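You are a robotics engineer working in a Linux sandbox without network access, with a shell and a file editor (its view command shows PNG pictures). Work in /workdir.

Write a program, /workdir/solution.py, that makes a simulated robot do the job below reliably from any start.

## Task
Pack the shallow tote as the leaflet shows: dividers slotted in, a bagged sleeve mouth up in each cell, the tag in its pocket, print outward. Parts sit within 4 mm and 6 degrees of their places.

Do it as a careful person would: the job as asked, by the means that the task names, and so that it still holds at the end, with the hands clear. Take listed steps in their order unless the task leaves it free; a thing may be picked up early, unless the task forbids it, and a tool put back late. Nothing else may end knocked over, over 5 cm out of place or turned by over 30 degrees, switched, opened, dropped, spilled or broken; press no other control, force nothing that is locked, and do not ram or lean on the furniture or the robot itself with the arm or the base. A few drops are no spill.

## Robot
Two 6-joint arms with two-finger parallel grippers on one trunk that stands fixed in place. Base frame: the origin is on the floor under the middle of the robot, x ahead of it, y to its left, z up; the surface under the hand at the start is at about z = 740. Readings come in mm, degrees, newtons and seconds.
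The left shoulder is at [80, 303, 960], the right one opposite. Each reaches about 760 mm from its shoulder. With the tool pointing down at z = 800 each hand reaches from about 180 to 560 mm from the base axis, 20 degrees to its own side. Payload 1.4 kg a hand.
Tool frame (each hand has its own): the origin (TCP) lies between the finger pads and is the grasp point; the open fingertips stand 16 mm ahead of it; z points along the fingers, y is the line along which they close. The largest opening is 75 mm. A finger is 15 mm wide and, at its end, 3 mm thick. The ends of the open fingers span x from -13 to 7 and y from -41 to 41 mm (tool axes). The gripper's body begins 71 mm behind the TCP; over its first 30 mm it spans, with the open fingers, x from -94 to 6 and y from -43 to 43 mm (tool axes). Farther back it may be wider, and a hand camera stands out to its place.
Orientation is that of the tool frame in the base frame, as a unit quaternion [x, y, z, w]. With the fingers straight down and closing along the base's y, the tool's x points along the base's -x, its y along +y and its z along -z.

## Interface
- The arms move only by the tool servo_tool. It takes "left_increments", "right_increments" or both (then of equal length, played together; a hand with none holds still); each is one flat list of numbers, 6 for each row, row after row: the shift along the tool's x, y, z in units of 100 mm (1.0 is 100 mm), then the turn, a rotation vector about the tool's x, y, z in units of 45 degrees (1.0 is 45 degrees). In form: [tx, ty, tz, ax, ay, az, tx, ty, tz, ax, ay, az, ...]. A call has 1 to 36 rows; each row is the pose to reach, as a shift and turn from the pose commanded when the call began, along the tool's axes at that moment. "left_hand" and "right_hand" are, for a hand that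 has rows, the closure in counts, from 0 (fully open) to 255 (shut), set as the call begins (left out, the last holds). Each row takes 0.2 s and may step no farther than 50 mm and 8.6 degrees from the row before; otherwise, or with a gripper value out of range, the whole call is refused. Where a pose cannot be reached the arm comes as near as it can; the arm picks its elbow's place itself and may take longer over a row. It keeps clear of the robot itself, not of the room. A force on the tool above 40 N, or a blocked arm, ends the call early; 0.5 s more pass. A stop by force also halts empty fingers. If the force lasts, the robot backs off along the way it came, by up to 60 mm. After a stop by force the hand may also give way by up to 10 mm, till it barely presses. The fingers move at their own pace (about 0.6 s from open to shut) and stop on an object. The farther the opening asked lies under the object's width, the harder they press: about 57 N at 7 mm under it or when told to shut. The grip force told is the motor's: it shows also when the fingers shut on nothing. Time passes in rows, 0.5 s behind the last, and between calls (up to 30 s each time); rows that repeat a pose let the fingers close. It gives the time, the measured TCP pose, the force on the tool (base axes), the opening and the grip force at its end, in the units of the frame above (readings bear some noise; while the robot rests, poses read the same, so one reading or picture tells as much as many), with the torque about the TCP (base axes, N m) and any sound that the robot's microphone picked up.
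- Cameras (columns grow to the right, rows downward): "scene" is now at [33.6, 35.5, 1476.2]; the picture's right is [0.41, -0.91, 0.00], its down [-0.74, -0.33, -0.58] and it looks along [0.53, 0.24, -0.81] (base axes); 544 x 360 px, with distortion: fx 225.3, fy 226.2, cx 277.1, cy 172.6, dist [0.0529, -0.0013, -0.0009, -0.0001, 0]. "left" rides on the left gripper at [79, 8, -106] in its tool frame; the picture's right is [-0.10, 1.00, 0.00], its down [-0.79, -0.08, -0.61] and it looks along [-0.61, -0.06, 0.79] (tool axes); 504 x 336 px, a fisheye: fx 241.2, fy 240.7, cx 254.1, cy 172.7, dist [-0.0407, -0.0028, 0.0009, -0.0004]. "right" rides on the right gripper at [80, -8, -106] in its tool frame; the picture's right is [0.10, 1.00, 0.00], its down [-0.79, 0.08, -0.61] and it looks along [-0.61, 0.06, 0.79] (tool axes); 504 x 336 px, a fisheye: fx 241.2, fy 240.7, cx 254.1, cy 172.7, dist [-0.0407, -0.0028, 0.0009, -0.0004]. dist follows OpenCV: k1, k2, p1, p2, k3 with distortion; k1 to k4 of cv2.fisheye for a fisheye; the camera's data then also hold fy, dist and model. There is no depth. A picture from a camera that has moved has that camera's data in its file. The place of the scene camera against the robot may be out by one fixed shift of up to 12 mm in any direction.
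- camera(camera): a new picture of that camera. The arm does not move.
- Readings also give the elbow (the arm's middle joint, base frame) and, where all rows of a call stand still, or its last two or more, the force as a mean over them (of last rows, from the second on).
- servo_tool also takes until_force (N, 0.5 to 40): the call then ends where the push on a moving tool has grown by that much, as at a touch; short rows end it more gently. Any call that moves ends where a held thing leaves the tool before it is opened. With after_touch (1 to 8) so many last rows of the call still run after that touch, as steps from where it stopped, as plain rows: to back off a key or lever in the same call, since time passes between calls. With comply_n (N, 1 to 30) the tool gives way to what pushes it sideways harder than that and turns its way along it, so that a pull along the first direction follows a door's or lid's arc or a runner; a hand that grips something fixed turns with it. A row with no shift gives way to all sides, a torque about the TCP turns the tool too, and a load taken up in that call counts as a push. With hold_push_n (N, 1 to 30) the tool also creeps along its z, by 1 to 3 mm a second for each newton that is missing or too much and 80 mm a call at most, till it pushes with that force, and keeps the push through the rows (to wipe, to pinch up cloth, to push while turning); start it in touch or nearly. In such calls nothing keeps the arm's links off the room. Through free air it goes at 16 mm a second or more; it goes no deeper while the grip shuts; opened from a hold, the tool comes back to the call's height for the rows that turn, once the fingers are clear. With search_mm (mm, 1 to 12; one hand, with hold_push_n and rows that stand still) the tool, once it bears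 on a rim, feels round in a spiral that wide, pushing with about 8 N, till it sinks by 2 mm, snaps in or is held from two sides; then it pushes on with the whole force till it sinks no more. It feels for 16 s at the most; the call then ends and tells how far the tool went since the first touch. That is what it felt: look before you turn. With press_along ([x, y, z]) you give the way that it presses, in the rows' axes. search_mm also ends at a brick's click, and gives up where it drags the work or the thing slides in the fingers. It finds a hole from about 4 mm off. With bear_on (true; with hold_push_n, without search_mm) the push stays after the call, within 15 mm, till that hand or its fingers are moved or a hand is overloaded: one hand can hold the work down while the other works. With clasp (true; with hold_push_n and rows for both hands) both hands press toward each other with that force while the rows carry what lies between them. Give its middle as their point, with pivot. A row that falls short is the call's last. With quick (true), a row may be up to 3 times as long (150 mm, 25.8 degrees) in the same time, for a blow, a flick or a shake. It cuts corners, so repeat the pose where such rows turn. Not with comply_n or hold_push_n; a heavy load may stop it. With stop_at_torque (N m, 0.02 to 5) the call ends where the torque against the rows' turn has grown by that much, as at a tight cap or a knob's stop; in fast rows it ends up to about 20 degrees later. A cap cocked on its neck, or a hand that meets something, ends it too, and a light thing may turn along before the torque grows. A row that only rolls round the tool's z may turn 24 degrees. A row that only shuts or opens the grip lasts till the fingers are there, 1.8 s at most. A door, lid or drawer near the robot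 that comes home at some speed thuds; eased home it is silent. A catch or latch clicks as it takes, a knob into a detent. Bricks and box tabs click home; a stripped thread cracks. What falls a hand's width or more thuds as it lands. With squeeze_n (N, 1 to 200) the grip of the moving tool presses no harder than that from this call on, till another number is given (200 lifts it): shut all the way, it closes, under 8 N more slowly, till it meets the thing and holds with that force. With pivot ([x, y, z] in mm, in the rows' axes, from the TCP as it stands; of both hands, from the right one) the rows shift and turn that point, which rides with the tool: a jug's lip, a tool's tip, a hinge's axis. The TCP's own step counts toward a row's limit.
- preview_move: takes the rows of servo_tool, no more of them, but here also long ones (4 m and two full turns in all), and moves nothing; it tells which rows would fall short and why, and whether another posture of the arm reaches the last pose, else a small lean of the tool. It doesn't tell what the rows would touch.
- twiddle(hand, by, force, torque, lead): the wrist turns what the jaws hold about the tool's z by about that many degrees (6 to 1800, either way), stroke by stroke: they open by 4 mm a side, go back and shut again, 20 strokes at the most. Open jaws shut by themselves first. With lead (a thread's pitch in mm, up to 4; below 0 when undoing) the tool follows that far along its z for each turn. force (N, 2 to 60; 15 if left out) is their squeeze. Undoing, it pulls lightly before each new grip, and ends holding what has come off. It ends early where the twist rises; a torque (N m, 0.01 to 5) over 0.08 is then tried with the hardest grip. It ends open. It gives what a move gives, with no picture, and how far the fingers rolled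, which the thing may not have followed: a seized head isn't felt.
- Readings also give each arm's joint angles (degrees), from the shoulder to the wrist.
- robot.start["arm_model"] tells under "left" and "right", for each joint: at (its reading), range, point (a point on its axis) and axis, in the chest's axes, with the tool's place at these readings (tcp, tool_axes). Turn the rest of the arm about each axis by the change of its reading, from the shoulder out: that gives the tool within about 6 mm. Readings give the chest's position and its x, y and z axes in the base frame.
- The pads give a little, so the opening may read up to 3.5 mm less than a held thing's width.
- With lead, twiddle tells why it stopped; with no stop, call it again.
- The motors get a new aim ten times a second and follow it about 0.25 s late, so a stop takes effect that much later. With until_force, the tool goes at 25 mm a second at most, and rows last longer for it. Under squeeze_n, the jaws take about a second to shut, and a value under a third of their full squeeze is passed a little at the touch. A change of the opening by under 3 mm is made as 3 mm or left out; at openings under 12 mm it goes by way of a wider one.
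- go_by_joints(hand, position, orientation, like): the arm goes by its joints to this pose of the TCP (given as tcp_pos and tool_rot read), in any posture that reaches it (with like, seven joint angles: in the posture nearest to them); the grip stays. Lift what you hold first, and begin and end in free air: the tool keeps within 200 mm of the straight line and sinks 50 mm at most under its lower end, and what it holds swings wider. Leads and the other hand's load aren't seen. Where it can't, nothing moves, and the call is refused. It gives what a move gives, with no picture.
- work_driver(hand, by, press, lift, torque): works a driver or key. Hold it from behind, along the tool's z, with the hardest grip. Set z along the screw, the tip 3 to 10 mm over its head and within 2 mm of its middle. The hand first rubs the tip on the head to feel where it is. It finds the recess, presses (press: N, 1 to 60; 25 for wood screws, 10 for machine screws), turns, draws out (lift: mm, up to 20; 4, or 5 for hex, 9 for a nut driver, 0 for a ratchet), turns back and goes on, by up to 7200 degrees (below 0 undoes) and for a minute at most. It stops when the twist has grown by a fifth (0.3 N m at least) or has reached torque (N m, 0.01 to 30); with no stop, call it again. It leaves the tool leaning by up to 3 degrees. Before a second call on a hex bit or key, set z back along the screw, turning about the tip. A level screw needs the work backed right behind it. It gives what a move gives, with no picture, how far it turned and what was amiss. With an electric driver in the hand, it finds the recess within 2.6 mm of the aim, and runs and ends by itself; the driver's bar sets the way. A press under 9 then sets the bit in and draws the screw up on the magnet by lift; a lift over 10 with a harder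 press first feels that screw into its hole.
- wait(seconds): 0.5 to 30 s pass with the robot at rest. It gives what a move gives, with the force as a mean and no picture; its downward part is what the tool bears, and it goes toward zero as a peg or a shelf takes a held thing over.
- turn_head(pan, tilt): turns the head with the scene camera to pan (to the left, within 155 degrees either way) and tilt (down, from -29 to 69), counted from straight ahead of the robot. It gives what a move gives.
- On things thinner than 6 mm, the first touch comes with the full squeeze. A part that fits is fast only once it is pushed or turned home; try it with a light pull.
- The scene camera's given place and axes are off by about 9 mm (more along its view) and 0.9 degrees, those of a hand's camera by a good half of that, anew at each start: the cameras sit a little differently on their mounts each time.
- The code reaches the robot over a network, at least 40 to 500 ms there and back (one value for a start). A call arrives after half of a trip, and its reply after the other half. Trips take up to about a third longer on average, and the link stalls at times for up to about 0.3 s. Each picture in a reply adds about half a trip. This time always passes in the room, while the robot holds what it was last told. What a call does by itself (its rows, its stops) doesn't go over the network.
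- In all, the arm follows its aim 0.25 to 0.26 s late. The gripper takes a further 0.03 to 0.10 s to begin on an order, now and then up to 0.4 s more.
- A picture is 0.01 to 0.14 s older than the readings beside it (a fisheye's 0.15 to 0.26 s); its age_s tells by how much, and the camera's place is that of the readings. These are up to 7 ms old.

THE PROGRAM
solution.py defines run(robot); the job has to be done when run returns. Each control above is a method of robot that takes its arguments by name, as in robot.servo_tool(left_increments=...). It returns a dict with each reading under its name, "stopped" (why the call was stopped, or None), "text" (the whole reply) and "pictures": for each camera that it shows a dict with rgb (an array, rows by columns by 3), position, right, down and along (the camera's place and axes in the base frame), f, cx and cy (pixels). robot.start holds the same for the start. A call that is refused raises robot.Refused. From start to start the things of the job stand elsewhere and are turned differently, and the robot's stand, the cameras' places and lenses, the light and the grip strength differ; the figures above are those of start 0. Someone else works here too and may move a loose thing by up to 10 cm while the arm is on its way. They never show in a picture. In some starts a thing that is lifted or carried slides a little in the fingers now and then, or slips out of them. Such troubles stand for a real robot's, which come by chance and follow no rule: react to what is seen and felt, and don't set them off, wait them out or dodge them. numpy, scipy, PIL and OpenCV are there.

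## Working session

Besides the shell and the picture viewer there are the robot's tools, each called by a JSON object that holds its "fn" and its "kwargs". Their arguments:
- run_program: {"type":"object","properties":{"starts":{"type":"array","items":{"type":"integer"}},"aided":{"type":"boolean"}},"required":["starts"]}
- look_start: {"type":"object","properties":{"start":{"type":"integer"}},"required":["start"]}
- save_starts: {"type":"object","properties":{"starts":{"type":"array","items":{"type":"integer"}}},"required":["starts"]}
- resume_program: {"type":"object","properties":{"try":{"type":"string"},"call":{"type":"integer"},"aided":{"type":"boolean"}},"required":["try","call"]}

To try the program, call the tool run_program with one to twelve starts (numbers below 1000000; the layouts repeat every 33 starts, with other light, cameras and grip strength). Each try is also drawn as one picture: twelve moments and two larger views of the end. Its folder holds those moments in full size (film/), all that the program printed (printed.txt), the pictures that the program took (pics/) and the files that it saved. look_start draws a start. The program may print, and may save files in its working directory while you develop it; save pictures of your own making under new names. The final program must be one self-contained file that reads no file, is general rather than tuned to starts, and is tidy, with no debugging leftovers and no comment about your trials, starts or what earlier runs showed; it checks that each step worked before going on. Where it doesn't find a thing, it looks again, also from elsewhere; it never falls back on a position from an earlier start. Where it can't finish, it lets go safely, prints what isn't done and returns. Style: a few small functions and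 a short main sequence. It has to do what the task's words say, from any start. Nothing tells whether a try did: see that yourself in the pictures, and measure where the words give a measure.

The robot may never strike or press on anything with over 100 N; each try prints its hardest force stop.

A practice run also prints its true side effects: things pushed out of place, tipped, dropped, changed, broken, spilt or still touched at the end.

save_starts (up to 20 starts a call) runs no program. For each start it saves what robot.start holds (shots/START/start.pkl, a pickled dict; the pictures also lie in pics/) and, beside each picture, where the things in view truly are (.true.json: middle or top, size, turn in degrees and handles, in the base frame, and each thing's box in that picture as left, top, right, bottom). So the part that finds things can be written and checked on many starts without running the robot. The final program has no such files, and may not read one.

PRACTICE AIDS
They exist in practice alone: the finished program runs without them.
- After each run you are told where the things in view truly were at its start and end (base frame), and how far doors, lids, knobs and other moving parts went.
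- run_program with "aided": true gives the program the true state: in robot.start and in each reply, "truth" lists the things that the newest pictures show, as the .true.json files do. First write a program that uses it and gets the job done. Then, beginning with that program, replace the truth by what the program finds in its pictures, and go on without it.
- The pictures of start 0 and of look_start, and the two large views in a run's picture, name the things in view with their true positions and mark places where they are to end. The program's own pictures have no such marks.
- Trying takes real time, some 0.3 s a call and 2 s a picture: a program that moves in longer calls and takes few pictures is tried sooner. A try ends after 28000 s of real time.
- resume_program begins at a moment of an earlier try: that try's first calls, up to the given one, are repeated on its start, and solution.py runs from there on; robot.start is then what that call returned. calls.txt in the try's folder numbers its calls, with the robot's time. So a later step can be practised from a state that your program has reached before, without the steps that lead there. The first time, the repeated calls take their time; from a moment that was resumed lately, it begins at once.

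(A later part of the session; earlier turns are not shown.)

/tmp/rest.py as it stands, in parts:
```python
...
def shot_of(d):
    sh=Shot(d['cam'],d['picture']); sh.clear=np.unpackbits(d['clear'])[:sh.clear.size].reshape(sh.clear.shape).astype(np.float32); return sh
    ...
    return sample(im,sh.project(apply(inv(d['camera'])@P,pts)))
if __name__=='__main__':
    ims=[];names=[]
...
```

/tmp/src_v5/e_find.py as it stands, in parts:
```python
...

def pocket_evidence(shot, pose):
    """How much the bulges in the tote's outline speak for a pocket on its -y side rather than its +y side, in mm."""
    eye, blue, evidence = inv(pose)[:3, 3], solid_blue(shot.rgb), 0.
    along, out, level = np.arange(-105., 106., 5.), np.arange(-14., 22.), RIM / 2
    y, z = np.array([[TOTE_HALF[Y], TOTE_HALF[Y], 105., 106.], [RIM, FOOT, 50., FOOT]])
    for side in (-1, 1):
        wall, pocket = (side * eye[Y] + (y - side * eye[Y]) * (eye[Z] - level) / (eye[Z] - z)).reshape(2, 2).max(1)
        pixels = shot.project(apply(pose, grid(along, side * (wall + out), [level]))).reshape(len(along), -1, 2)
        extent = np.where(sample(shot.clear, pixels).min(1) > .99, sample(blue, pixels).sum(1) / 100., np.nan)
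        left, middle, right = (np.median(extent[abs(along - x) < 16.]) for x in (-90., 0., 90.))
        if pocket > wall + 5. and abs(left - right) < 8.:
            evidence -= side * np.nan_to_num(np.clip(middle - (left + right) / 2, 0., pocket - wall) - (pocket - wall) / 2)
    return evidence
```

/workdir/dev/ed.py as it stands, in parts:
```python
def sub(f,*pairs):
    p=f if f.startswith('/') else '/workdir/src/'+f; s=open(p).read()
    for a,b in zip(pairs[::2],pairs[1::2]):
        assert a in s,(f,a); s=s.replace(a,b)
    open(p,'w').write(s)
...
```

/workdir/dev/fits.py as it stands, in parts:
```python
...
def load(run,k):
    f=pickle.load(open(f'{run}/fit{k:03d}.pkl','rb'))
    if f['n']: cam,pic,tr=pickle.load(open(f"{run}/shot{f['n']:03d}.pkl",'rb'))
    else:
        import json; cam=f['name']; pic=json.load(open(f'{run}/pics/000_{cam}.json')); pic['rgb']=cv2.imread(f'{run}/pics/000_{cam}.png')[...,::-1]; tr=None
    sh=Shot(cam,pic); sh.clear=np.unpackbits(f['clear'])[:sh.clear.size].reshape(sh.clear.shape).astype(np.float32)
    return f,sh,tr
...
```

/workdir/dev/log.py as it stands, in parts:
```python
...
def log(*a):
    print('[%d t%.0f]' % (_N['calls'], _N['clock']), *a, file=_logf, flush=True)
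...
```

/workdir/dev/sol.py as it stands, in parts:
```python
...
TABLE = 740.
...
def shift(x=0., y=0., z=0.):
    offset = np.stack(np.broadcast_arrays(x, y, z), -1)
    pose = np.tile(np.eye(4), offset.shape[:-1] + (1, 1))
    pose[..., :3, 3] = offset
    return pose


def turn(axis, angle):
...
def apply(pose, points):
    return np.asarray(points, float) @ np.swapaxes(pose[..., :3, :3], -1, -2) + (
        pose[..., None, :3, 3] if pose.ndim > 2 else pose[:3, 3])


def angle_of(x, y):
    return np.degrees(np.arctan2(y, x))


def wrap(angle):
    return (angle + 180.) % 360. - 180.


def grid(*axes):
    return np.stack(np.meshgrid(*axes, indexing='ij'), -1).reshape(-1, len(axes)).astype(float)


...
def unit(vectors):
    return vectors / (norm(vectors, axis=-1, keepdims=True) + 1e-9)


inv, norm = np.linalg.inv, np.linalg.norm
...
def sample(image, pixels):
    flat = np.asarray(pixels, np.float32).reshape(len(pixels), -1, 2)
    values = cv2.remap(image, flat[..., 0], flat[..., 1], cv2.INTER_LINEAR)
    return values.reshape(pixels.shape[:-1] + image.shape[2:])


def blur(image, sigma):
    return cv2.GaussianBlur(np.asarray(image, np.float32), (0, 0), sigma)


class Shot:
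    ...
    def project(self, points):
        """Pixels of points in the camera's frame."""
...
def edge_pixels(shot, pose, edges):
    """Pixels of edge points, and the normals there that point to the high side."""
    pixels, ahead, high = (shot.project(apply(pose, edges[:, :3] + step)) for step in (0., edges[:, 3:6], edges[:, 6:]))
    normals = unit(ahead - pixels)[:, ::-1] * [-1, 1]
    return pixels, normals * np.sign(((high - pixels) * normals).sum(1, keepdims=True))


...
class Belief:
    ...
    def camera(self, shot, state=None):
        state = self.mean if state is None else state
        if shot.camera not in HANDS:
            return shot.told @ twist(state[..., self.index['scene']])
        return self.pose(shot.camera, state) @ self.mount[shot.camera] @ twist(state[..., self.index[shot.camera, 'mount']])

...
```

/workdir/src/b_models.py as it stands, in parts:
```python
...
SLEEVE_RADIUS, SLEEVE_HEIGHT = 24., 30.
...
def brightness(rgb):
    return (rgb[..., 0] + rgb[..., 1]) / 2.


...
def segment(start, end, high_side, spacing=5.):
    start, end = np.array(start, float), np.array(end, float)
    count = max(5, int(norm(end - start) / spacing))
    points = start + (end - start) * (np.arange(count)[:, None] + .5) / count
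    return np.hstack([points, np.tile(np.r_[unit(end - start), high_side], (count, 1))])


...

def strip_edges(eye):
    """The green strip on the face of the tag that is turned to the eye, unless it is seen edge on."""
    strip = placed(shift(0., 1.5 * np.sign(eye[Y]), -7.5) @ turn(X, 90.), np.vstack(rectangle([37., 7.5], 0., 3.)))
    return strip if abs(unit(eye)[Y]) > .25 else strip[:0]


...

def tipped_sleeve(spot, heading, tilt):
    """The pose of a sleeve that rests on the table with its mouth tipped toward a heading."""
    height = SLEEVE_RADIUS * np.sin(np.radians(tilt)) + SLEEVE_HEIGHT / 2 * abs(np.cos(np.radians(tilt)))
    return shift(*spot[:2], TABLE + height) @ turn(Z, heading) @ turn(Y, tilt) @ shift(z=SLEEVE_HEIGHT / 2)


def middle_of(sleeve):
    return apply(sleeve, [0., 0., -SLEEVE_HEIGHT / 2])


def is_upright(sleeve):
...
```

View /tmp/a.png

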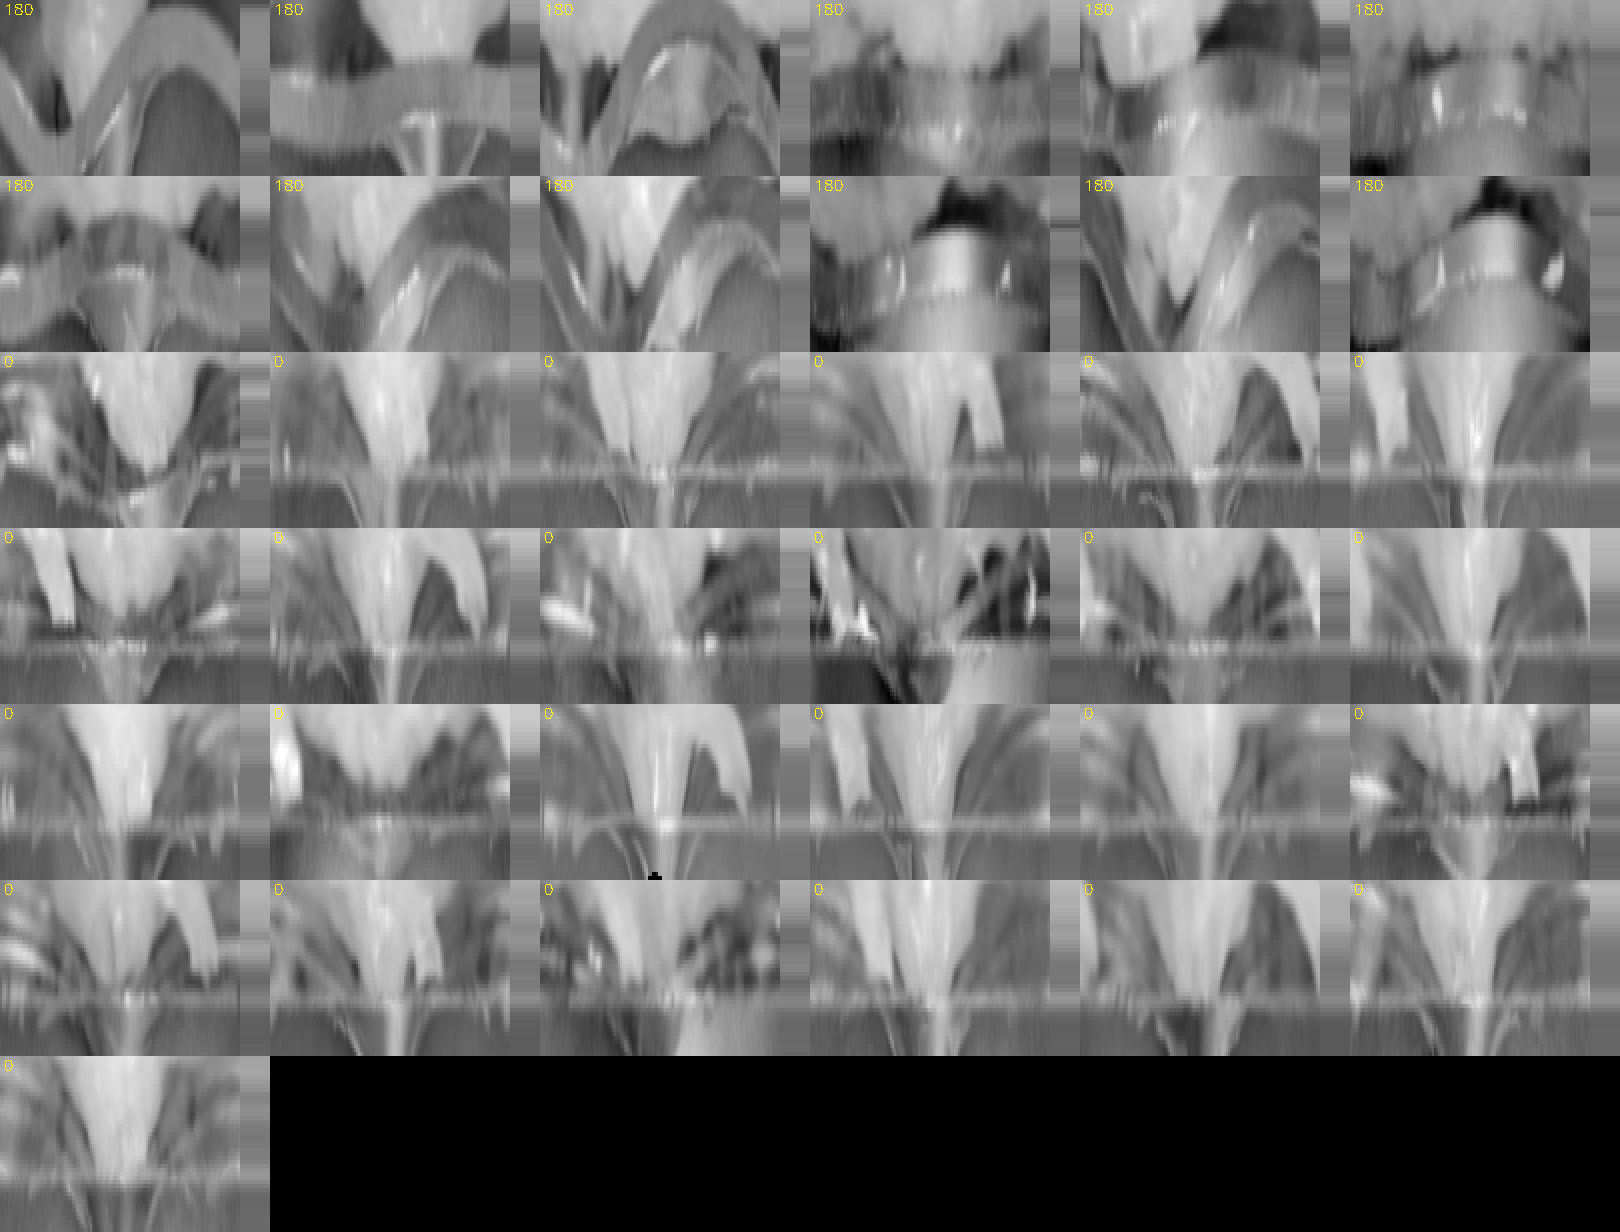

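```bash
cd /workdir; cat > /tmp/rest2.py <<'E'
import sys; sys.path.insert(0,'/tmp')
from rest import *
import time
OUT,ALONG=np.moveaxis(turn(Z,np.arange(0.,360.,6.))[:,:3,:2],-1,0)
def ring(r,z): return np.hstack([OUT*r+[0,0,z],ALONG,OUT])
def parts(eye,rb=15.7):
    near=OUT@eye>24.
    mouth,foot=eye[Z]>8.,eye[Z]<-38.
    sil=[]
    a=np.degrees(np.arccos(min(1,24./norm(eye[:2]))))
    if a>55:
        for s in(1,-1):
            o=turn(Z,angle_of(*eye[:2])+s*a)[:3,X]; sil.append(segment(o*24,o*24+[0,0,-30],o,2.5))
    e=np.zeros((0,9))
    return dict(outer=np.vstack([ring(24.,0.)[near|mouth],ring(24.,-30.)[near|foot]]+sil),
        thin=ring(21.7,0.) if mouth else e, bore=ring(rb,-30.) if foot else e, flat=np.vstack([ring(18.7,-30.),ring(21.,-30.)]) if foot else e)
POSES=[(0.,0.),(0.,180.)]+[(h,90.) for h in np.arange(0.,360.,10.)]
def search(d,sig=.8,span=12.,step=1.5,**k):
    sh=shot_of(d); im=blur(np.log(brightness(sh.rgb)+20.),sig); gy,gx=np.gradient(im); G=np.dstack([gx,gy])*sh.clear[...,None]
    spot=middle_of(d['guess']); offs=grid(np.arange(-span,span+.1,step),np.arange(-span,span+.1,step),[0.]); C=inv(d['camera']); res=[]
    for h,t in POSES:
        P=tipped_sleeve(spot,h,t); eye=inv(C@P)[:3,3]; r={}
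        for key,E in parts(eye,**k).items():
            if not len(E): r[key]=None; continue
            _,n=edge_pixels(sh,C@P,E); px=sh.project(apply(C,apply(P,E[:,:3])[None]+offs[:,None]))
            g=sample(G,px); r[key]=np.stack([(g*n).sum(-1),g[...,0]*n[:,1]-g[...,1]*n[:,0]]).astype(np.float16)
        res.append(r)
    return offs,res
if __name__=='__main__':
    sel=[d for d in D if '/v' in d['src']]+[d for d in D if '/f' in d['src'] and d['first']][::3]
    t=time.time(); pickle.dump([(d,search(d,span=9.)) for d in sel],open('/tmp/rs.pkl','wb')); print(len(sel),time.time()-t)
E
python /tmp/rest2.py; cat > /tmp/rest3.py <<'E'
import sys; sys.path.insert(0,'/tmp')
from rest2 import *
R=pickle.load(open('/tmp/rs.pkl','rb'))
def ev(a,s,signed=False):
    n,t=a.astype(np.float32); n=n if signed else abs(n)
    return (n-abs(t))/(s+np.hypot(n,t))
def score(r,s=.02,wf=.5,sg=True,n0=60.,wt=1.):
    tot=ev(r['outer'],s).sum(1); cnt=r['outer'].shape[-1]
    if r['thin'] is not None: tot=tot+wt*np.maximum(ev(r['thin'],s,sg),-.3).sum(1); cnt+=60
    if r['bore'] is not None:
        n,t=r['flat'].astype(np.float32); fl=abs(n)/(s+abs(n))
        tot=tot+ev(r['bore'],s).sum(1)+wf*(.4-fl).sum(1); cnt+=60
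    return tot/np.sqrt(cnt*170.)
def run(show=False,**k):
    out=[]
    for d,(offs,res) in R:
        S=np.array([score(r,**k) for r in res]); b=S.max(1); i=b.argmax(); tt=d['truth']['tilt']
        pos=middle_of(d['guess'])+offs[S[i].argmax()]; err=norm((pos-d['truth']['centre'])[:2])
        hd=wrap(POSES[i][0]-angle_of(*d['guess'][:2,Z])) if tt==90 else 0
        out.append((tt,POSES[i][1],b[0],b[1],b[2:].max(),err,hd))
        if show and ('/v' in d['src'] or POSES[i][1]!=tt or b[0]-max(b[1:])<.08): print(d['src'],np.array(out[-1]))
    o=np.array(out); u=o[o[:,0]==0]; v=o[o[:,0]==180]; l=o[o[:,0]==90]
    print(k,'wrong',(o[:,0]!=o[:,1]).sum(),'up-inv min',np.sort(u[:,2]-u[:,3])[:3],'up-ly',np.sort(u[:,2]-u[:,4])[:2],'inv',np.sort(v[:,3]-v[:,[2,4]].max(1))[:3],'ly',np.sort(l[:,4]-l[:,2:4].max(1))[:3],'flip',(abs(l[:,6])>90).sum())
if __name__=='__main__':
    run(True)
    for k in (dict(s=.01),dict(s=.04),dict(wf=0),dict(wf=1),dict(sg=False)): run(**k)
E
python /tmp/rest3.py
```

```text
162 18.113515377044678
024_start0/v0 [ 90.   180.     0.19   0.23   0.2    2.5  -97.57]
024_start0/v1 [90.   90.    0.16  0.21  0.33  6.26  2.43]
024_start0/v2 [90.   90.    0.12  0.19  0.21  6.02 82.43]
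024_start0/v3 [  90.     90.      0.17    0.25    0.33    5.   -177.57]
024_start0/v4 [90.   90.    0.14  0.21  0.43  3.91  2.43]
024_start0/v5 [ 90.    90.     0.13   0.17   0.22  16.07 -87.57]
024_start13/v0 [ 90.    90.     0.18   0.24   0.27   5.59 176.59]
024_start13/v1 [90.   90.    0.18  0.19  0.32  4.47 -3.41]
024_start13/v2 [90.   90.    0.17  0.21  0.3   5.59 -3.41]
024_start13/v3 [90.   90.    0.16  0.2   0.29  4.47 -3.41]
024_start13/v4 [90.   90.    0.11  0.22  0.44  4.3  -3.41]
024_start13/v5 [ 90.    90.     0.17   0.21   0.29   4.3  176.59]
024_start9/v0 [90.   90.    0.14  0.18  0.27  6.02  3.22]
024_start9/v1 [90.   90.    0.15  0.16  0.23  8.16 93.22]
024_start9/v2 [90.   90.    0.17  0.21  0.27  5.02  3.22]
024_start9/v3 [90.   90.    0.15  0.18  0.39  4.98  3.22]
024_start9/v4 [90.   90.    0.18  0.23  0.24  5.02  3.22]
024_start9/v5 [90.   90.    0.12  0.21  0.24  9.24 93.22]
024_start9/v6 [180.   180.     0.34   0.58   0.25   5.67   0.  ]
024_start9/v7 [180.   180.     0.33   0.55   0.25   7.04   0.  ]
024_start9/v8 [180.   180.     0.33   0.51   0.23   7.46   0.  ]
024_start9/v9 [180.   180.     0.24   0.42   0.19   3.55   0.  ]
024_start9/v10 [180.   180.     0.32   0.45   0.2    4.03   0.  ]
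024_start9/v11 [180.   180.     0.15   0.32   0.19   4.15   0.  ]
024_start9/v12 [0.   0.   0.39 0.35 0.22 6.54 0.  ]
024_start9/v13 [0.   0.   0.32 0.32 0.23 4.03 0.  ]
024_start9/v14 [0.   0.   0.35 0.27 0.21 4.32 0.  ]
024_start9/v15 [0.   0.   0.42 0.26 0.19 2.85 0.  ]
024_start9/v16 [90.   90.    0.16  0.18  0.27  3.18 -0.09]
024_start9/v17 [90.   90.    0.18  0.23  0.46  7.54 -0.09]
024_start9/v18 [90.   90.    0.14  0.15  0.28  2.51 -0.09]
024_start9/v19 [90.   90.    0.1   0.21  0.41  9.36 -0.09]
024_start9/v20 [90.   90.    0.11  0.15  0.28  2.   -0.09]
024_start9/v21 [  90.     90.      0.16    0.18    0.19    8.33 -110.09]
024_start9/v22 [180.   180.     0.29   0.45   0.24   5.61   0.  ]
024_start9/v23 [180.   180.     0.3    0.41   0.19   8.09   0.  ]
024_start9/v24 [180.     0.     0.36   0.34   0.23   6.6    0.  ]
024_start9/v25 [180.   180.     0.16   0.31   0.2    2.26   0.  ]
024_start9/v26 [180.   180.     0.19   0.27   0.19  14.35   0.  ]
024_start9/v27 [180.   180.     0.18   0.36   0.22   2.26   0.  ]
024_start9/v28 [0.   0.   0.31 0.3  0.18 1.13 0.  ]
024_start9/v29 [  0.   180.     0.2    0.36   0.26   2.08   0.  ]
024_start9/v30 [0.   0.   0.36 0.3  0.2  3.22 0.  ]
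024_start9/v31 [0.   0.   0.38 0.25 0.23 5.41 0.  ]
019_start38/f147 [0.   0.   0.35 0.31 0.24 8.81 0.  ]
019_start38/f186 [  0.   180.     0.37   0.39   0.25   7.74   0.  ]
019_start43/f9 [ 0.    0.    0.35  0.33  0.23 15.13  0.  ]
019_start43/f254 [ 0.    0.    0.26  0.19  0.21 11.23  0.  ]
019_start46/f152 [ 0.    0.    0.32  0.27  0.2  11.35  0.  ]
019_start46/f269 [ 0.    0.    0.37  0.33  0.25 13.51  0.  ]
019_start46/f349 [0.   0.   0.4  0.37 0.26 6.58 0.  ]
019_start52/f201 [ 0.    0.    0.41  0.4   0.24 12.45  0.  ]
019_start52/f285 [ 0.    0.    0.31  0.28  0.22 18.21  0.  ]
019_start55/f16 [ 0.    0.    0.33  0.3   0.24 12.    0.  ]
019_start55/f198 [ 0.    0.    0.41  0.35  0.24 21.85  0.  ]
019_start55/f270 [ 0.    0.    0.35  0.3   0.22 23.85  0.  ]
019_start57/f157 [ 0.    0.    0.41  0.36  0.25 12.1   0.  ]
019_start57/f203 [0.   0.   0.31 0.3  0.2  7.93 0.  ]
019_start57/f258 [0.   0.   0.38 0.33 0.25 7.32 0.  ]
019_start57/f296 [ 0.   90.    0.22  0.23  0.23  1.11  0.  ]
019_start64/f268 [ 0.    0.    0.34  0.33  0.23 24.43  0.  ]
019_start64/f304 [ 0.    0.    0.42  0.42  0.26 18.76  0.  ]
022_start34/f136 [ 0.    0.    0.35  0.28  0.25 10.92  0.  ]
022_start34/f183 [ 0.    0.    0.35  0.28  0.22 10.81  0.  ]
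022_start34/f230 [0.   0.   0.33 0.25 0.21 5.21 0.  ]
022_start40/f211 [0.   0.   0.36 0.35 0.27 9.88 0.  ]
022_start51/f147 [0.   0.   0.4  0.36 0.22 9.79 0.  ]
022_start54/f223 [ 0.    0.    0.44  0.38  0.24 17.72  0.  ]
022_start56/f207 [0.   0.   0.31 0.29 0.21 1.98 0.  ]
022_start58/f247 [  0.   180.     0.28   0.3    0.24  23.1    0.  ]
022_start58/f315 [  0.   180.     0.34   0.37   0.28  21.08   0.  ]
022_start60/f204 [0.   0.   0.37 0.32 0.23 4.48 0.  ]
022_start60/f246 [0.   0.   0.44 0.39 0.27 6.59 0.  ]
022_start61/f112 [0.   0.   0.41 0.34 0.25 9.13 0.  ]
022_start62/f189 [0.   0.   0.36 0.31 0.23 8.14 0.  ]
022_start63/f153 [ 0.    0.    0.38  0.31  0.24 11.74  0.  ]
022_start63/f208 [ 0.    0.    0.33  0.29  0.24 10.52  0.  ]
022_start63/f240 [ 0.    0.    0.31  0.28  0.23 10.99  0.  ]
022_start63/f298 [0.   0.   0.47 0.44 0.29 9.21 0.  ]
023_start66/f238 [0.   0.   0.35 0.28 0.2  7.7  0.  ]
023_start68/f195 [0.   0.   0.39 0.32 0.24 8.79 0.  ]
023_start68/f238 [0.   0.   0.26 0.24 0.21 6.15 0.  ]
023_start68/f268 [0.   0.   0.32 0.31 0.2  7.06 0.  ]
023_start69/f151 [  0.   180.     0.32   0.34   0.24  20.71   0.  ]
023_start71/f106 [0.   0.   0.32 0.31 0.21 8.14 0.  ]
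023_start72/f161 [0.   0.   0.39 0.37 0.26 5.41 0.  ]
023_start72/f212 [ 0.    0.    0.39  0.33  0.27 10.01  0.  ]
023_start72/f251 [ 0.    0.    0.4   0.37  0.24 11.69  0.  ]
023_start73/f145 [ 0.    0.    0.38  0.3   0.24 11.53  0.  ]
023_start73/f190 [ 0.    0.    0.31  0.25  0.21 14.16  0.  ]
023_start73/f279 [  0.   180.     0.24   0.26   0.21  27.49   0.  ]
023_start74/f232 [ 0.    0.    0.36  0.29  0.24 10.01  0.  ]
023_start75/f149 [0.   0.   0.34 0.27 0.25 6.83 0.  ]
023_start75/f254 [0.   0.   0.39 0.31 0.27 6.91 0.  ]
023_start75/f315 [  0.   180.     0.35   0.36   0.29   4.55   0.  ]
023_start76/f272 [ 0.    0.    0.37  0.32  0.24 26.28  0.  ]
023_start79/f165 [ 0.    0.    0.39  0.31  0.22 11.15  0.  ]
023_start79/f214 [0.   0.   0.32 0.29 0.25 5.47 0.  ]
023_start79/f281 [ 0.    0.    0.37  0.31  0.28 13.79  0.  ]
023_start80/f154 [0.   0.   0.38 0.33 0.21 9.71 0.  ]
023_start80/f196 [ 0.    0.    0.37  0.31  0.25 14.33  0.  ]
023_start93/f229 [0.   0.   0.33 0.28 0.17 6.71 0.  ]
026_start102/f192 [ 0.    0.    0.37  0.31  0.23 19.17  0.  ]
026_start102/f239 [ 0.    0.    0.35  0.28  0.2  14.17  0.  ]
026_start102/f294 [ 0.    0.    0.34  0.3   0.24 12.91  0.  ]
{} wrong 10 up-inv min [-0.16 -0.03 -0.02] up-ly [-0.05 -0.01] inv [-0.01  0.07  0.1 ] ly [-0.03  0.    0.01] flip 7
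{'s': 0.01} wrong 3 up-inv min [-0.13  0.01  0.02] up-ly [-0.07  0.02] inv [-0.07  0.05  0.07] ly [-0.02  0.01  0.04] flip 6
{'s': 0.04} wrong 50 up-inv min [-0.18 -0.08 -0.07] up-ly [-0.1  -0.06] inv [0.04 0.07 0.09] ly [-0.03 -0.02 -0.02] flip 11
{'wf': 0} wrong 32 up-inv min [-0.18 -0.1  -0.07] up-ly [-0.07 -0.05] inv [-0.    0.07  0.09] ly [-0.02 -0.02  0.01] flip 12
{'wf': 1} wrong 6 up-inv min [-0.14 -0.01 -0.01] up-ly [-0.04 -0.02] inv [-0.01  0.05  0.1 ] ly [-0.04  0.02  0.03] flip 5
{'sg': False} wrong 4 up-inv min [-0.04  0.05  0.05] up-ly [0.03 0.08] inv [-0.02 -0.    0.05] ly [-0.04  0.    0.02] flip 6
```

```bash
cd /workdir; cat > /tmp/rest2.py <<'E'
import sys; sys.path.insert(0,'/tmp')
from rest import *
import time
OUT,ALONG=np.moveaxis(turn(Z,np.arange(0.,360.,6.))[:,:3,:2],-1,0)
def ring(r,z): return np.hstack([OUT*r+[0,0,z],ALONG,OUT])
def parts(eye):
    near=OUT@eye>24.
    mouth,foot=eye[Z]>8.,eye[Z]<-38.
    e=np.zeros((0,9)); sil=[e]
    a=np.degrees(np.arccos(min(1,24./norm(eye[:2]))))
    if a>55:
        for s in(1,-1):
            o=turn(Z,angle_of(*eye[:2])+s*a)[:3,X]; sil.append(segment(o*24,o*24+[0,0,-30],o,2.5))
    facing=(OUT@eye-24.)>.3*norm(eye)
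    side=np.vstack([np.hstack([OUT*24+[0,0,z],OUT*0+[0,0,1.],ALONG])[facing] for z in(-6.,-12.,-18.,-24.)])
    r=dict(outer=np.vstack([ring(23.8,0.)[near|mouth],ring(23.8,-30.)[near|foot]]),sil=np.vstack(sil),side=side)
    for rr in (15.,15.7,16.4,18.5,20.,21.7):
        r['m%g'%rr]=ring(rr,0.) if mouth else e; r['f%g'%rr]=ring(rr,-30.) if foot else e
    return r
POSES=[(0.,0.),(0.,180.)]+[(h,90.) for h in np.arange(0.,360.,10.)]
def ev(sh,G,C,P,E,offs,s):
    _,n=edge_pixels(sh,C@P,E); px=sh.project(apply(C,apply(P,E[:,:3])[None]+offs[:,None]))
    g=sample(G,px); a,b=(g*n).sum(-1),g[...,0]*n[:,1]-g[...,1]*n[:,0]
    return a,b
def field(sh,sig):
    gy,gx=np.gradient(blur(np.log(brightness(sh.rgb)+20.),sig)); return np.dstack([gx,gy])*sh.clear[...,None]
def search(d,span=9.):
    sh=shot_of(d); G0,G1=field(sh,1.1),field(sh,.6)
    spot=middle_of(d['guess']); C=inv(d['camera']); res=[]
    offs=grid(np.arange(-span,span+.1,1.5),np.arange(-span,span+.1,1.5),[0.]); fine=grid(np.arange(-1.5,1.6,.5),np.arange(-1.5,1.6,.5),[0.])
    for h,t in POSES:
        P=tipped_sleeve(spot,h,t); eye=inv(C@P)[:3,3]; pp=parts(eye)
        E=np.vstack([pp[k] for k in('outer','sil','f15.7','m21.7')]); a,b=ev(sh,G0,C,P,E,offs,0); sc=((abs(a)-abs(b))/(.01+np.hypot(a,b))).sum(1)
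        o2=offs[sc.argmax()]+fine
        res.append((o2,{k:np.array(ev(sh,G1,C,P,E,o2,0),np.float16) if len(E) else np.zeros((2,len(o2),0)) for k,E in pp.items()}))
    return res
if __name__=='__main__':
    sel=[d for d in D if '/v' in d['src']]+[d for d in D if '/f' in d['src'] and d['first']][::2]
    t=time.time(); pickle.dump([(d,search(d)) for d in sel],open('/tmp/rs.pkl','wb')); print(len(sel),time.time()-t)
E
python /tmp/rest2.py; cat > /tmp/rest3.py <<'E'
import sys; sys.path.insert(0,'/tmp')
from rest2 import *
R=pickle.load(open('/tmp/rs.pkl','rb'))
def evd(a,s):
    n,t=a.astype(np.float32); return ((abs(n)-abs(t))/(s+np.hypot(n,t))).sum(-1)
W0={'outer':1,'sil':1,'side':.3,'m21.7':1,'f15.7':1,'f18.5':-.3,'f20':-.3,'m15.7':0}
cache={}
def run(show=False,s=.01,pw=.5,**k):
    W=dict(W0,**k); out=[]
    if s not in cache: cache[s]=[[{k:evd(v,s) for k,v in r.items()}|{'n':{k:v.shape[-1] for k,v in r.items()}} for o,r in res] for d,res in R]
    for (d,res),E in zip(R,cache[s]):
        S=np.array([sum(w*e[k] for k,w in W.items())/170*(170/sum(max(w,0)*e['n'][k] for k,w in W.items()))**pw for e in E]); b=S.max(1); i=b.argmax(); tt=d['truth']['tilt']
        off=res[i][0][S[i].argmax()]
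        hd=wrap(POSES[i][0]-angle_of(*d['guess'][:2,Z])) if tt==90 else 0
        out.append((tt,POSES[i][1],b[0],b[1],b[2:].max(),norm(off),hd))
        if show and ('/v' in d['src'] or POSES[i][1]!=tt or b[0]-max(b[1:])<.06): print(d['src'],np.array(out[-1]))
    o=np.array(out); u=o[o[:,0]==0]; v=o[o[:,0]==180]; l=o[o[:,0]==90]
    print(k,s,pw,'wrong',(o[:,0]!=o[:,1]).sum(),'up-inv',np.sort(u[:,2]-u[:,3])[:3],'up-ly',np.sort(u[:,2]-u[:,4])[:2],'inv',np.sort(v[:,3]-v[:,[2,4]].max(1))[:3],'ly',np.sort(l[:,4]-l[:,2:4].max(1))[:3],'flip',(abs(l[:,6])>160).sum(),'cross',(abs(abs(l[:,6])-90)<70).sum())
if __name__=='__main__':
    run(True)
    for k in (dict(s=.005),dict(s=.02),dict(side=0),dict(side=.6),dict(pw=1),dict(pw=0),{'f18.5':0,'f20':0},{'f18.5':-.6,'f20':-.6},{'m15.7':-.5},{'f21.7':-.5},{'f15.7':0,'f15':1},{'f15.7':0,'f16.4':1},dict(sil=2)): run(**k)
E
python /tmp/rest3.py
```

```text
221 45.072919607162476
024_start0/v0 [ 90.     0.     0.32   0.25   0.28   4.92 -97.57]
024_start0/v1 [90.   90.    0.31  0.25  0.52  1.5   2.43]
024_start0/v2 [90.   90.    0.22  0.21  0.27  9.6  72.43]
024_start0/v3 [90.   90.    0.3   0.26  0.47  3.16  2.43]
024_start0/v4 [90.   90.    0.27  0.28  0.5   4.03  2.43]
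024_start0/v5 [90.   90.    0.24  0.21  0.27  4.24  2.43]
024_start13/v0 [ 90.    90.     0.29   0.26   0.35   5.1  176.59]
024_start13/v1 [90.   90.    0.31  0.23  0.49  3.   -3.41]
024_start13/v2 [ 90.    90.     0.29   0.23   0.38   6.8  176.59]
024_start13/v3 [90.   90.    0.3   0.23  0.44  3.54 -3.41]
024_start13/v4 [ 90.    90.     0.21   0.26   0.53   5.59 176.59]
024_start13/v5 [ 90.    90.     0.27   0.22   0.35   5.22 176.59]
024_start9/v0 [  90.     90.      0.25    0.24    0.49    5.22 -176.78]
024_start9/v1 [90.   90.    0.32  0.21  0.34  6.8  -6.78]
024_start9/v2 [90.   90.    0.26  0.16  0.39  6.8  -6.78]
024_start9/v3 [  90.     90.      0.21    0.17    0.43    4.03 -176.78]
024_start9/v4 [90.   90.    0.33  0.26  0.38  3.54  3.22]
024_start9/v5 [90.   90.    0.32  0.26  0.35  9.22 -6.78]
024_start9/v6 [180.   180.     0.46   0.6    0.36   4.72   0.  ]
024_start9/v7 [180.   180.     0.4    0.54   0.34   7.91   0.  ]
024_start9/v8 [180.   180.     0.43   0.55   0.29   5.39   0.  ]
024_start9/v9 [180.   180.     0.32   0.48   0.3    7.81   0.  ]
024_start9/v10 [180.   180.     0.39   0.58   0.3   10.31   0.  ]
024_start9/v11 [180.   180.     0.28   0.34   0.23   7.83   0.  ]
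024_start9/v12 [0.   0.   0.52 0.39 0.27 5.15 0.  ]
024_start9/v13 [ 0.    0.    0.53  0.4   0.31 10.01  0.  ]
024_start9/v14 [0.   0.   0.49 0.33 0.32 5.02 0.  ]
024_start9/v15 [0.   0.   0.59 0.37 0.27 7.63 0.  ]
024_start9/v16 [ 90.    90.     0.32   0.22   0.45   2.5  179.91]
024_start9/v17 [ 90.    90.     0.3    0.28   0.55   1.58 179.91]
024_start9/v18 [90.   90.    0.25  0.22  0.43  4.3  -0.09]
024_start9/v19 [90.   90.    0.22  0.23  0.43  5.39 -0.09]
024_start9/v20 [90.   90.    0.17  0.15  0.4   5.   -0.09]
024_start9/v21 [90.   90.    0.25  0.22  0.32  9.01  9.91]
024_start9/v22 [180.   180.     0.39   0.47   0.25   9.01   0.  ]
024_start9/v23 [180.   180.     0.44   0.49   0.26  10.61   0.  ]
024_start9/v24 [180.   180.     0.46   0.47   0.29  10.69   0.  ]
024_start9/v25 [180.   180.     0.31   0.37   0.29  12.9    0.  ]
024_start9/v26 [180.     0.     0.32   0.29   0.27   5.41   0.  ]
024_start9/v27 [180.   180.     0.31   0.47   0.29  11.93   0.  ]
024_start9/v28 [0.   0.   0.47 0.37 0.31 8.14 0.  ]
024_start9/v29 [ 0.    0.    0.45  0.37  0.33 10.51  0.  ]
024_start9/v30 [0.   0.   0.5  0.36 0.35 8.51 0.  ]
024_start9/v31 [0.   0.   0.54 0.36 0.3  6.32 0.  ]
019_start38/f267 [0.   0.   0.22 0.1  0.16 1.12 0.  ]
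023_start75/f267 [0.   0.   0.47 0.41 0.32 1.12 0.  ]
026_start102/f271 [0.   0.   0.43 0.38 0.29 0.5  0.  ]
{} 0.01 0.5 wrong 2 up-inv [0.05 0.06 0.06] up-ly [0.06 0.06] inv [-0.03  0.    0.04] ly [-0.04  0.02  0.03] flip 8 cross 2
{} 0.005 0.5 wrong 3 up-inv [0.05 0.05 0.06] up-ly [0.05 0.06] inv [-0.04 -0.01  0.05] ly [-0.06  0.01  0.02] flip 10 cross 2
{} 0.02 0.5 wrong 2 up-inv [0.05 0.06 0.07] up-ly [0.05 0.06] inv [-0.02  0.02  0.04] ly [-0.01  0.04  0.04] flip 8 cross 2
{'side': 0} 0.01 0.5 wrong 4 up-inv [0.06 0.07 0.07] up-ly [0.03 0.1 ] inv [-0.03 -0.    0.04] ly [-0.05 -0.    0.02] flip 7 cross 6
{'side': 0.6} 0.01 0.5 wrong 1 up-inv [0.04 0.04 0.06] up-ly [0.02 0.04] inv [-0.03  0.01  0.04] ly [0.   0.05 0.07] flip 9 cross 0
{} 0.01 1 wrong 2 up-inv [0.05 0.05 0.06] up-ly [0.01 0.06] inv [-0.03  0.01  0.04] ly [-0.03  0.02  0.02] flip 9 cross 1
{} 0.01 0 wrong 3 up-inv [0.06 0.06 0.07] up-ly [0.03 0.06] inv [-0.03 -0.01  0.02] ly [-0.07  0.03  0.03] flip 6 cross 5
{'f18.5': 0, 'f20': 0} 0.01 0.5 wrong 2 up-inv [-0.01  0.01  0.03] up-ly [0.06 0.06] inv [0.   0.02 0.05] ly [-0.04  0.03  0.04] flip 11 cross 2
{'f18.5': -0.6, 'f20': -0.6} 0.01 0.5 wrong 3 up-inv [0.09 0.09 0.1 ] up-ly [0.04 0.06] inv [-0.07 -0.01  0.02] ly [-0.04  0.02  0.03] flip 10 cross 2
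{'m15.7': -0.5} 0.01 0.5 wrong 1 up-inv [0.   0.01 0.02] up-ly [0.06 0.08] inv [0.01 0.07 0.08] ly [-0.02  0.01  0.04] flip 7 cross 1
{'f21.7': -0.5} 0.01 0.5 wrong 3 up-inv [0.09 0.1  0.11] up-ly [0.06 0.06] inv [-0.06 -0.05  0.01] ly [-0.04  0.02  0.03] flip 10 cross 2
{'f15.7': 0, 'f15': 1} 0.01 0.5 wrong 4 up-inv [0.04 0.05 0.06] up-ly [0.05 0.06] inv [-0.05 -0.02 -0.01] ly [-0.04  0.02  0.03] flip 10 cross 2
{'f15.7': 0, 'f16.4': 1} 0.01 0.5 wrong 2 up-inv [0.06 0.06 0.08] up-ly [0.06 0.06] inv [-0.04  0.05  0.05] ly [-0.04  0.02  0.02] flip 9 cross 2
{'sil': 2} 0.01 0.5 wrong 4 up-inv [0.04 0.04 0.05] up-ly [-0.    0.06] inv [-0.02 -0.    0.04] ly [-0.07  0.05  0.05] flip 10 cross 1
```

```bash
cd /workdir; python - <<'E'
import sys; sys.path.insert(0,'dev')
from ed import *
sub('b_models.py','''def strip_edges(eye):''','''def sleeve_lines(eye):
    """Rows of point, direction and weight for the lines that a sleeve shows from any side. Where it is plain, they count against it."""
    out, along, up = np.moveaxis(turn(Z, np.arange(0., 360., 6.))[:, :3, :3], -1, 0)
    facing, mouth, foot = (out @ eye - SLEEVE_RADIUS) / norm(eye), eye[Z] > 8., eye[Z] < -8. - SLEEVE_HEIGHT

    def ring(radius, depth, weight, direction=along):
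        return np.c_[radius * out - depth * up, direction, weight * np.ones(len(out))]

    at_mouth = [ring(23.8, 0., mouth | (facing > 0.)), ring(21.7, 0., mouth), ring(16., 0., -.4 * mouth)]
    at_foot = [ring(radius, SLEEVE_HEIGHT, weight) for radius, weight in ((23.8, foot | (facing > 0.)), (19.5, -.6 * foot), (16., foot))]
    side = [ring(24., depth, .5 * (facing > .3) + 1.5 * (abs(facing) < .05), up) for depth in (6., 12., 18., 24.)]
    lines = np.vstack(at_mouth + at_foot + side)
    return lines[lines[:, 6] != 0.]


def strip_edges(eye):''')
sub('b_models.py','''def tipped_sleeve(spot, heading, tilt):
    """The pose of a sleeve that rests on the table with its mouth tipped toward a heading."""
    height = SLEEVE_RADIUS * np.sin(np.radians(tilt)) + SLEEVE_HEIGHT / 2 * abs(np.cos(np.radians(tilt)))
    return shift(*spot[:2], TABLE + height) @ turn(Z, heading) @ turn(Y, tilt) @ shift(z=SLEEVE_HEIGHT / 2)
''','''def tipped_sleeve(spot, heading, tilt):
    """The pose of a sleeve that rests on the table with its mouth tipped toward a heading."""
    height = SLEEVE_RADIUS * np.sin(np.radians(tilt)) + SLEEVE_HEIGHT / 2 * abs(np.cos(np.radians(tilt)))
    return shift(*spot[:2], TABLE + height) @ turn(Z, heading) @ turn(Y, tilt) @ shift(z=SLEEVE_HEIGHT / 2)


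def resting_poses(spot):
    """A sleeve upright, upside down, and on its side toward all headings."""
    return tipped_sleeve(spot, *np.vstack([grid([0.], [0., 180.]), grid(np.arange(0., 360., 10.), [90.])]).T)
''')
sub('e_find.py','''def pocket_evidence(shot, pose):''','''def match_sleeve(shot, camera, pose, is_hidden):
    """Shifts a sleeve's pose over the table to where the picture follows its lines best. Gives a score and that pose."""
    tones, lines = np.log(brightness(shot.rgb) + 20.), sleeve_lines(apply(inv(pose), camera[:3, 3]))
    weight = lines[:, 6] * ~is_hidden(apply(pose, lines[:, :3]))
    for sigma, steps in ((1.1, np.arange(-21., 22., 1.5)), (.6, np.arange(-1.5, 1.6, .5))):
        trials = shift(*grid(steps, steps).T) @ pose
        pixels, ahead = (shot.project(apply(inv(camera) @ pose, lines[:, :3] + step)) for step in (0., lines[:, 3:6]))
        slopes = np.dstack(np.gradient(blur(tones, sigma))[::-1]) * shot.clear[..., None]
        slopes, way = sample(slopes, shot.project(apply(inv(camera) @ trials, lines[:, :3]))), unit(ahead - pixels)
        across, along = abs(slopes[..., X] * way[:, Y] - slopes[..., Y] * way[:, X]), abs((slopes * way).sum(-1))
        scores = (across - along) / (.015 + norm(slopes, axis=-1)) @ weight / np.sqrt(170. * max(weight.clip(0.).sum(), 50.))
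        pose = trials[scores.argmax()]
    return scores.max(), pose


def pocket_evidence(shot, pose):''')
E
python dev/build.py -; cat > /tmp/rest4.py <<'E'
import sys; sys.path.insert(0,'/tmp')
from rest import *
import time
none=lambda p:np.zeros(len(p),bool)
t0=time.time()
for d in [d for d in D if '/v' in d['src']]:
    sh=shot_of(d); r=[match_sleeve(sh,d['camera'],p,none) for p in resting_poses(middle_of(d['guess']))]
    b=np.array([s for s,_ in r]); i=b.argmax(); P=r[i][1]
    print(d['src'],d['truth']['tilt'],np.array([b[0],b[1],b[2:].max()]),'angle %.0f'%np.degrees(np.arccos(np.clip(P[:3,Z]@d['guess'][:3,Z],-1,1))),(middle_of(P)-middle_of(d['guess']))[:2], 'empty %.2f'%max(match_sleeve(sh,d['camera'],p,none)[0] for p in resting_poses(middle_of(d['guess'])+[0,70,0])[[0,1,2,6,11,15]]))
print(time.time()-t0)
E
python /tmp/rest4.py
```

```text
024_start0/v0 90 [0.3  0.24 0.29] angle 90 [-5. -1.] empty 0.12
024_start0/v1 90 [0.28 0.23 0.48] angle 2 [ 2.  -0.5] empty 0.09
024_start0/v2 90 [0.26 0.23 0.27] angle 2 [-3.  -3.5] empty 0.14
024_start0/v3 90 [0.25 0.23 0.38] angle 2 [ 2.5 -1. ] empty 0.07
024_start0/v4 90 [0.26 0.27 0.45] angle 2 [ 4.  -0.5] empty 0.11
024_start0/v5 90 [0.28 0.3  0.27] angle 90 [-4.5 -2.5] empty 0.11
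024_start13/v0 90 [0.29 0.28 0.31] angle 177 [-5. -1.] empty 0.12
024_start13/v1 90 [0.27 0.22 0.47] angle 3 [-3.5  0. ] empty 0.12
024_start13/v2 90 [0.32 0.33 0.34] angle 3 [-5.5 -2. ] empty 0.15
024_start13/v3 90 [0.26 0.2  0.39] angle 3 [-4.5  0. ] empty 0.08
024_start13/v4 90 [0.22 0.25 0.46] angle 3 [-5. -2.] empty 0.08
024_start13/v5 90 [0.3  0.26 0.32] angle 177 [-5.  -1.5] empty 0.12
024_start9/v0 90 [0.23 0.24 0.44] angle 177 [5.  1.5] empty 0.10
024_start9/v1 90 [0.33 0.25 0.31] angle 90 [10.5  8.5] empty 0.12
024_start9/v2 90 [0.24 0.2  0.36] angle 7 [6.5 2. ] empty 0.07
024_start9/v3 90 [0.18 0.15 0.39] angle 3 [ 3.5 -4.5] empty 0.11
024_start9/v4 90 [0.3  0.26 0.35] angle 3 [-0.5  3.5] empty 0.09
024_start9/v5 90 [0.39 0.36 0.34] angle 90 [13.  9.] empty 0.09
024_start9/v6 180 [0.33 0.59 0.33] angle 0 [-2.5 -3.5] empty 0.08
024_start9/v7 180 [0.34 0.52 0.31] angle 0 [-7.  -2.5] empty 0.09
024_start9/v8 180 [0.33 0.55 0.26] angle 0 [-5. -2.] empty 0.08
024_start9/v9 180 [0.36 0.47 0.23] angle 0 [-5.5 -6. ] empty 0.08
024_start9/v10 180 [0.33 0.57 0.25] angle 0 [-4.  -9.5] empty 0.09
024_start9/v11 180 [0.23 0.42 0.22] angle 0 [-9.  -3.5] empty 0.09
024_start9/v12 0 [0.46 0.38 0.26] angle 0 [-5.5 -3.5] empty 0.09
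024_start9/v13 0 [0.48 0.39 0.31] angle 0 [  1. -10.] empty 0.07
024_start9/v14 0 [0.44 0.3  0.3 ] angle 0 [-0.5 -5. ] empty 0.09
024_start9/v15 0 [0.78 0.62 0.25] angle 0 [-4.  -6.5] empty 0.08
024_start9/v16 90 [0.26 0.22 0.39] angle 180 [-3.  -2.5] empty 0.13
024_start9/v17 90 [0.26 0.24 0.49] angle 0 [1.5 2.5] empty 0.11
024_start9/v18 90 [0.22 0.21 0.39] angle 0 [ 3.5 -2.5] empty 0.22
024_start9/v19 90 [0.27 0.21 0.45] angle 0 [-2.   4.5] empty 0.13
024_start9/v20 90 [0.16 0.2  0.36] angle 0 [ 3. -4.] empty 0.15
024_start9/v21 90 [0.26 0.27 0.3 ] angle 0 [ 0. -1.] empty 0.19
024_start9/v22 180 [0.29 0.46 0.26] angle 0 [-7.5 -5. ] empty 0.11
024_start9/v23 180 [0.4  0.5  0.23] angle 0 [-10.5  -1.5] empty 0.11
024_start9/v24 180 [0.39 0.48 0.26] angle 0 [-10.5  -2. ] empty 0.10
024_start9/v25 180 [0.36 0.41 0.23] angle 0 [-9.5 -6.5] empty 0.34
024_start9/v26 180 [0.27 0.49 0.21] angle 0 [-11.5  -1. ] empty 0.11
024_start9/v27 180 [0.4  0.44 0.23] angle 0 [-10.   -6.5] empty 0.28
024_start9/v28 0 [0.47 0.41 0.25] angle 0 [-6. -6.] empty 0.24
024_start9/v29 0 [0.47 0.35 0.27] angle 0 [-12.5  -1.5] empty 0.08
024_start9/v30 0 [0.46 0.3  0.3 ] angle 0 [-5.5 -6. ] empty 0.18
024_start9/v31 0 [0.62 0.54 0.25] angle 0 [-6. -2.] empty 0.25
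46.18121027946472
```

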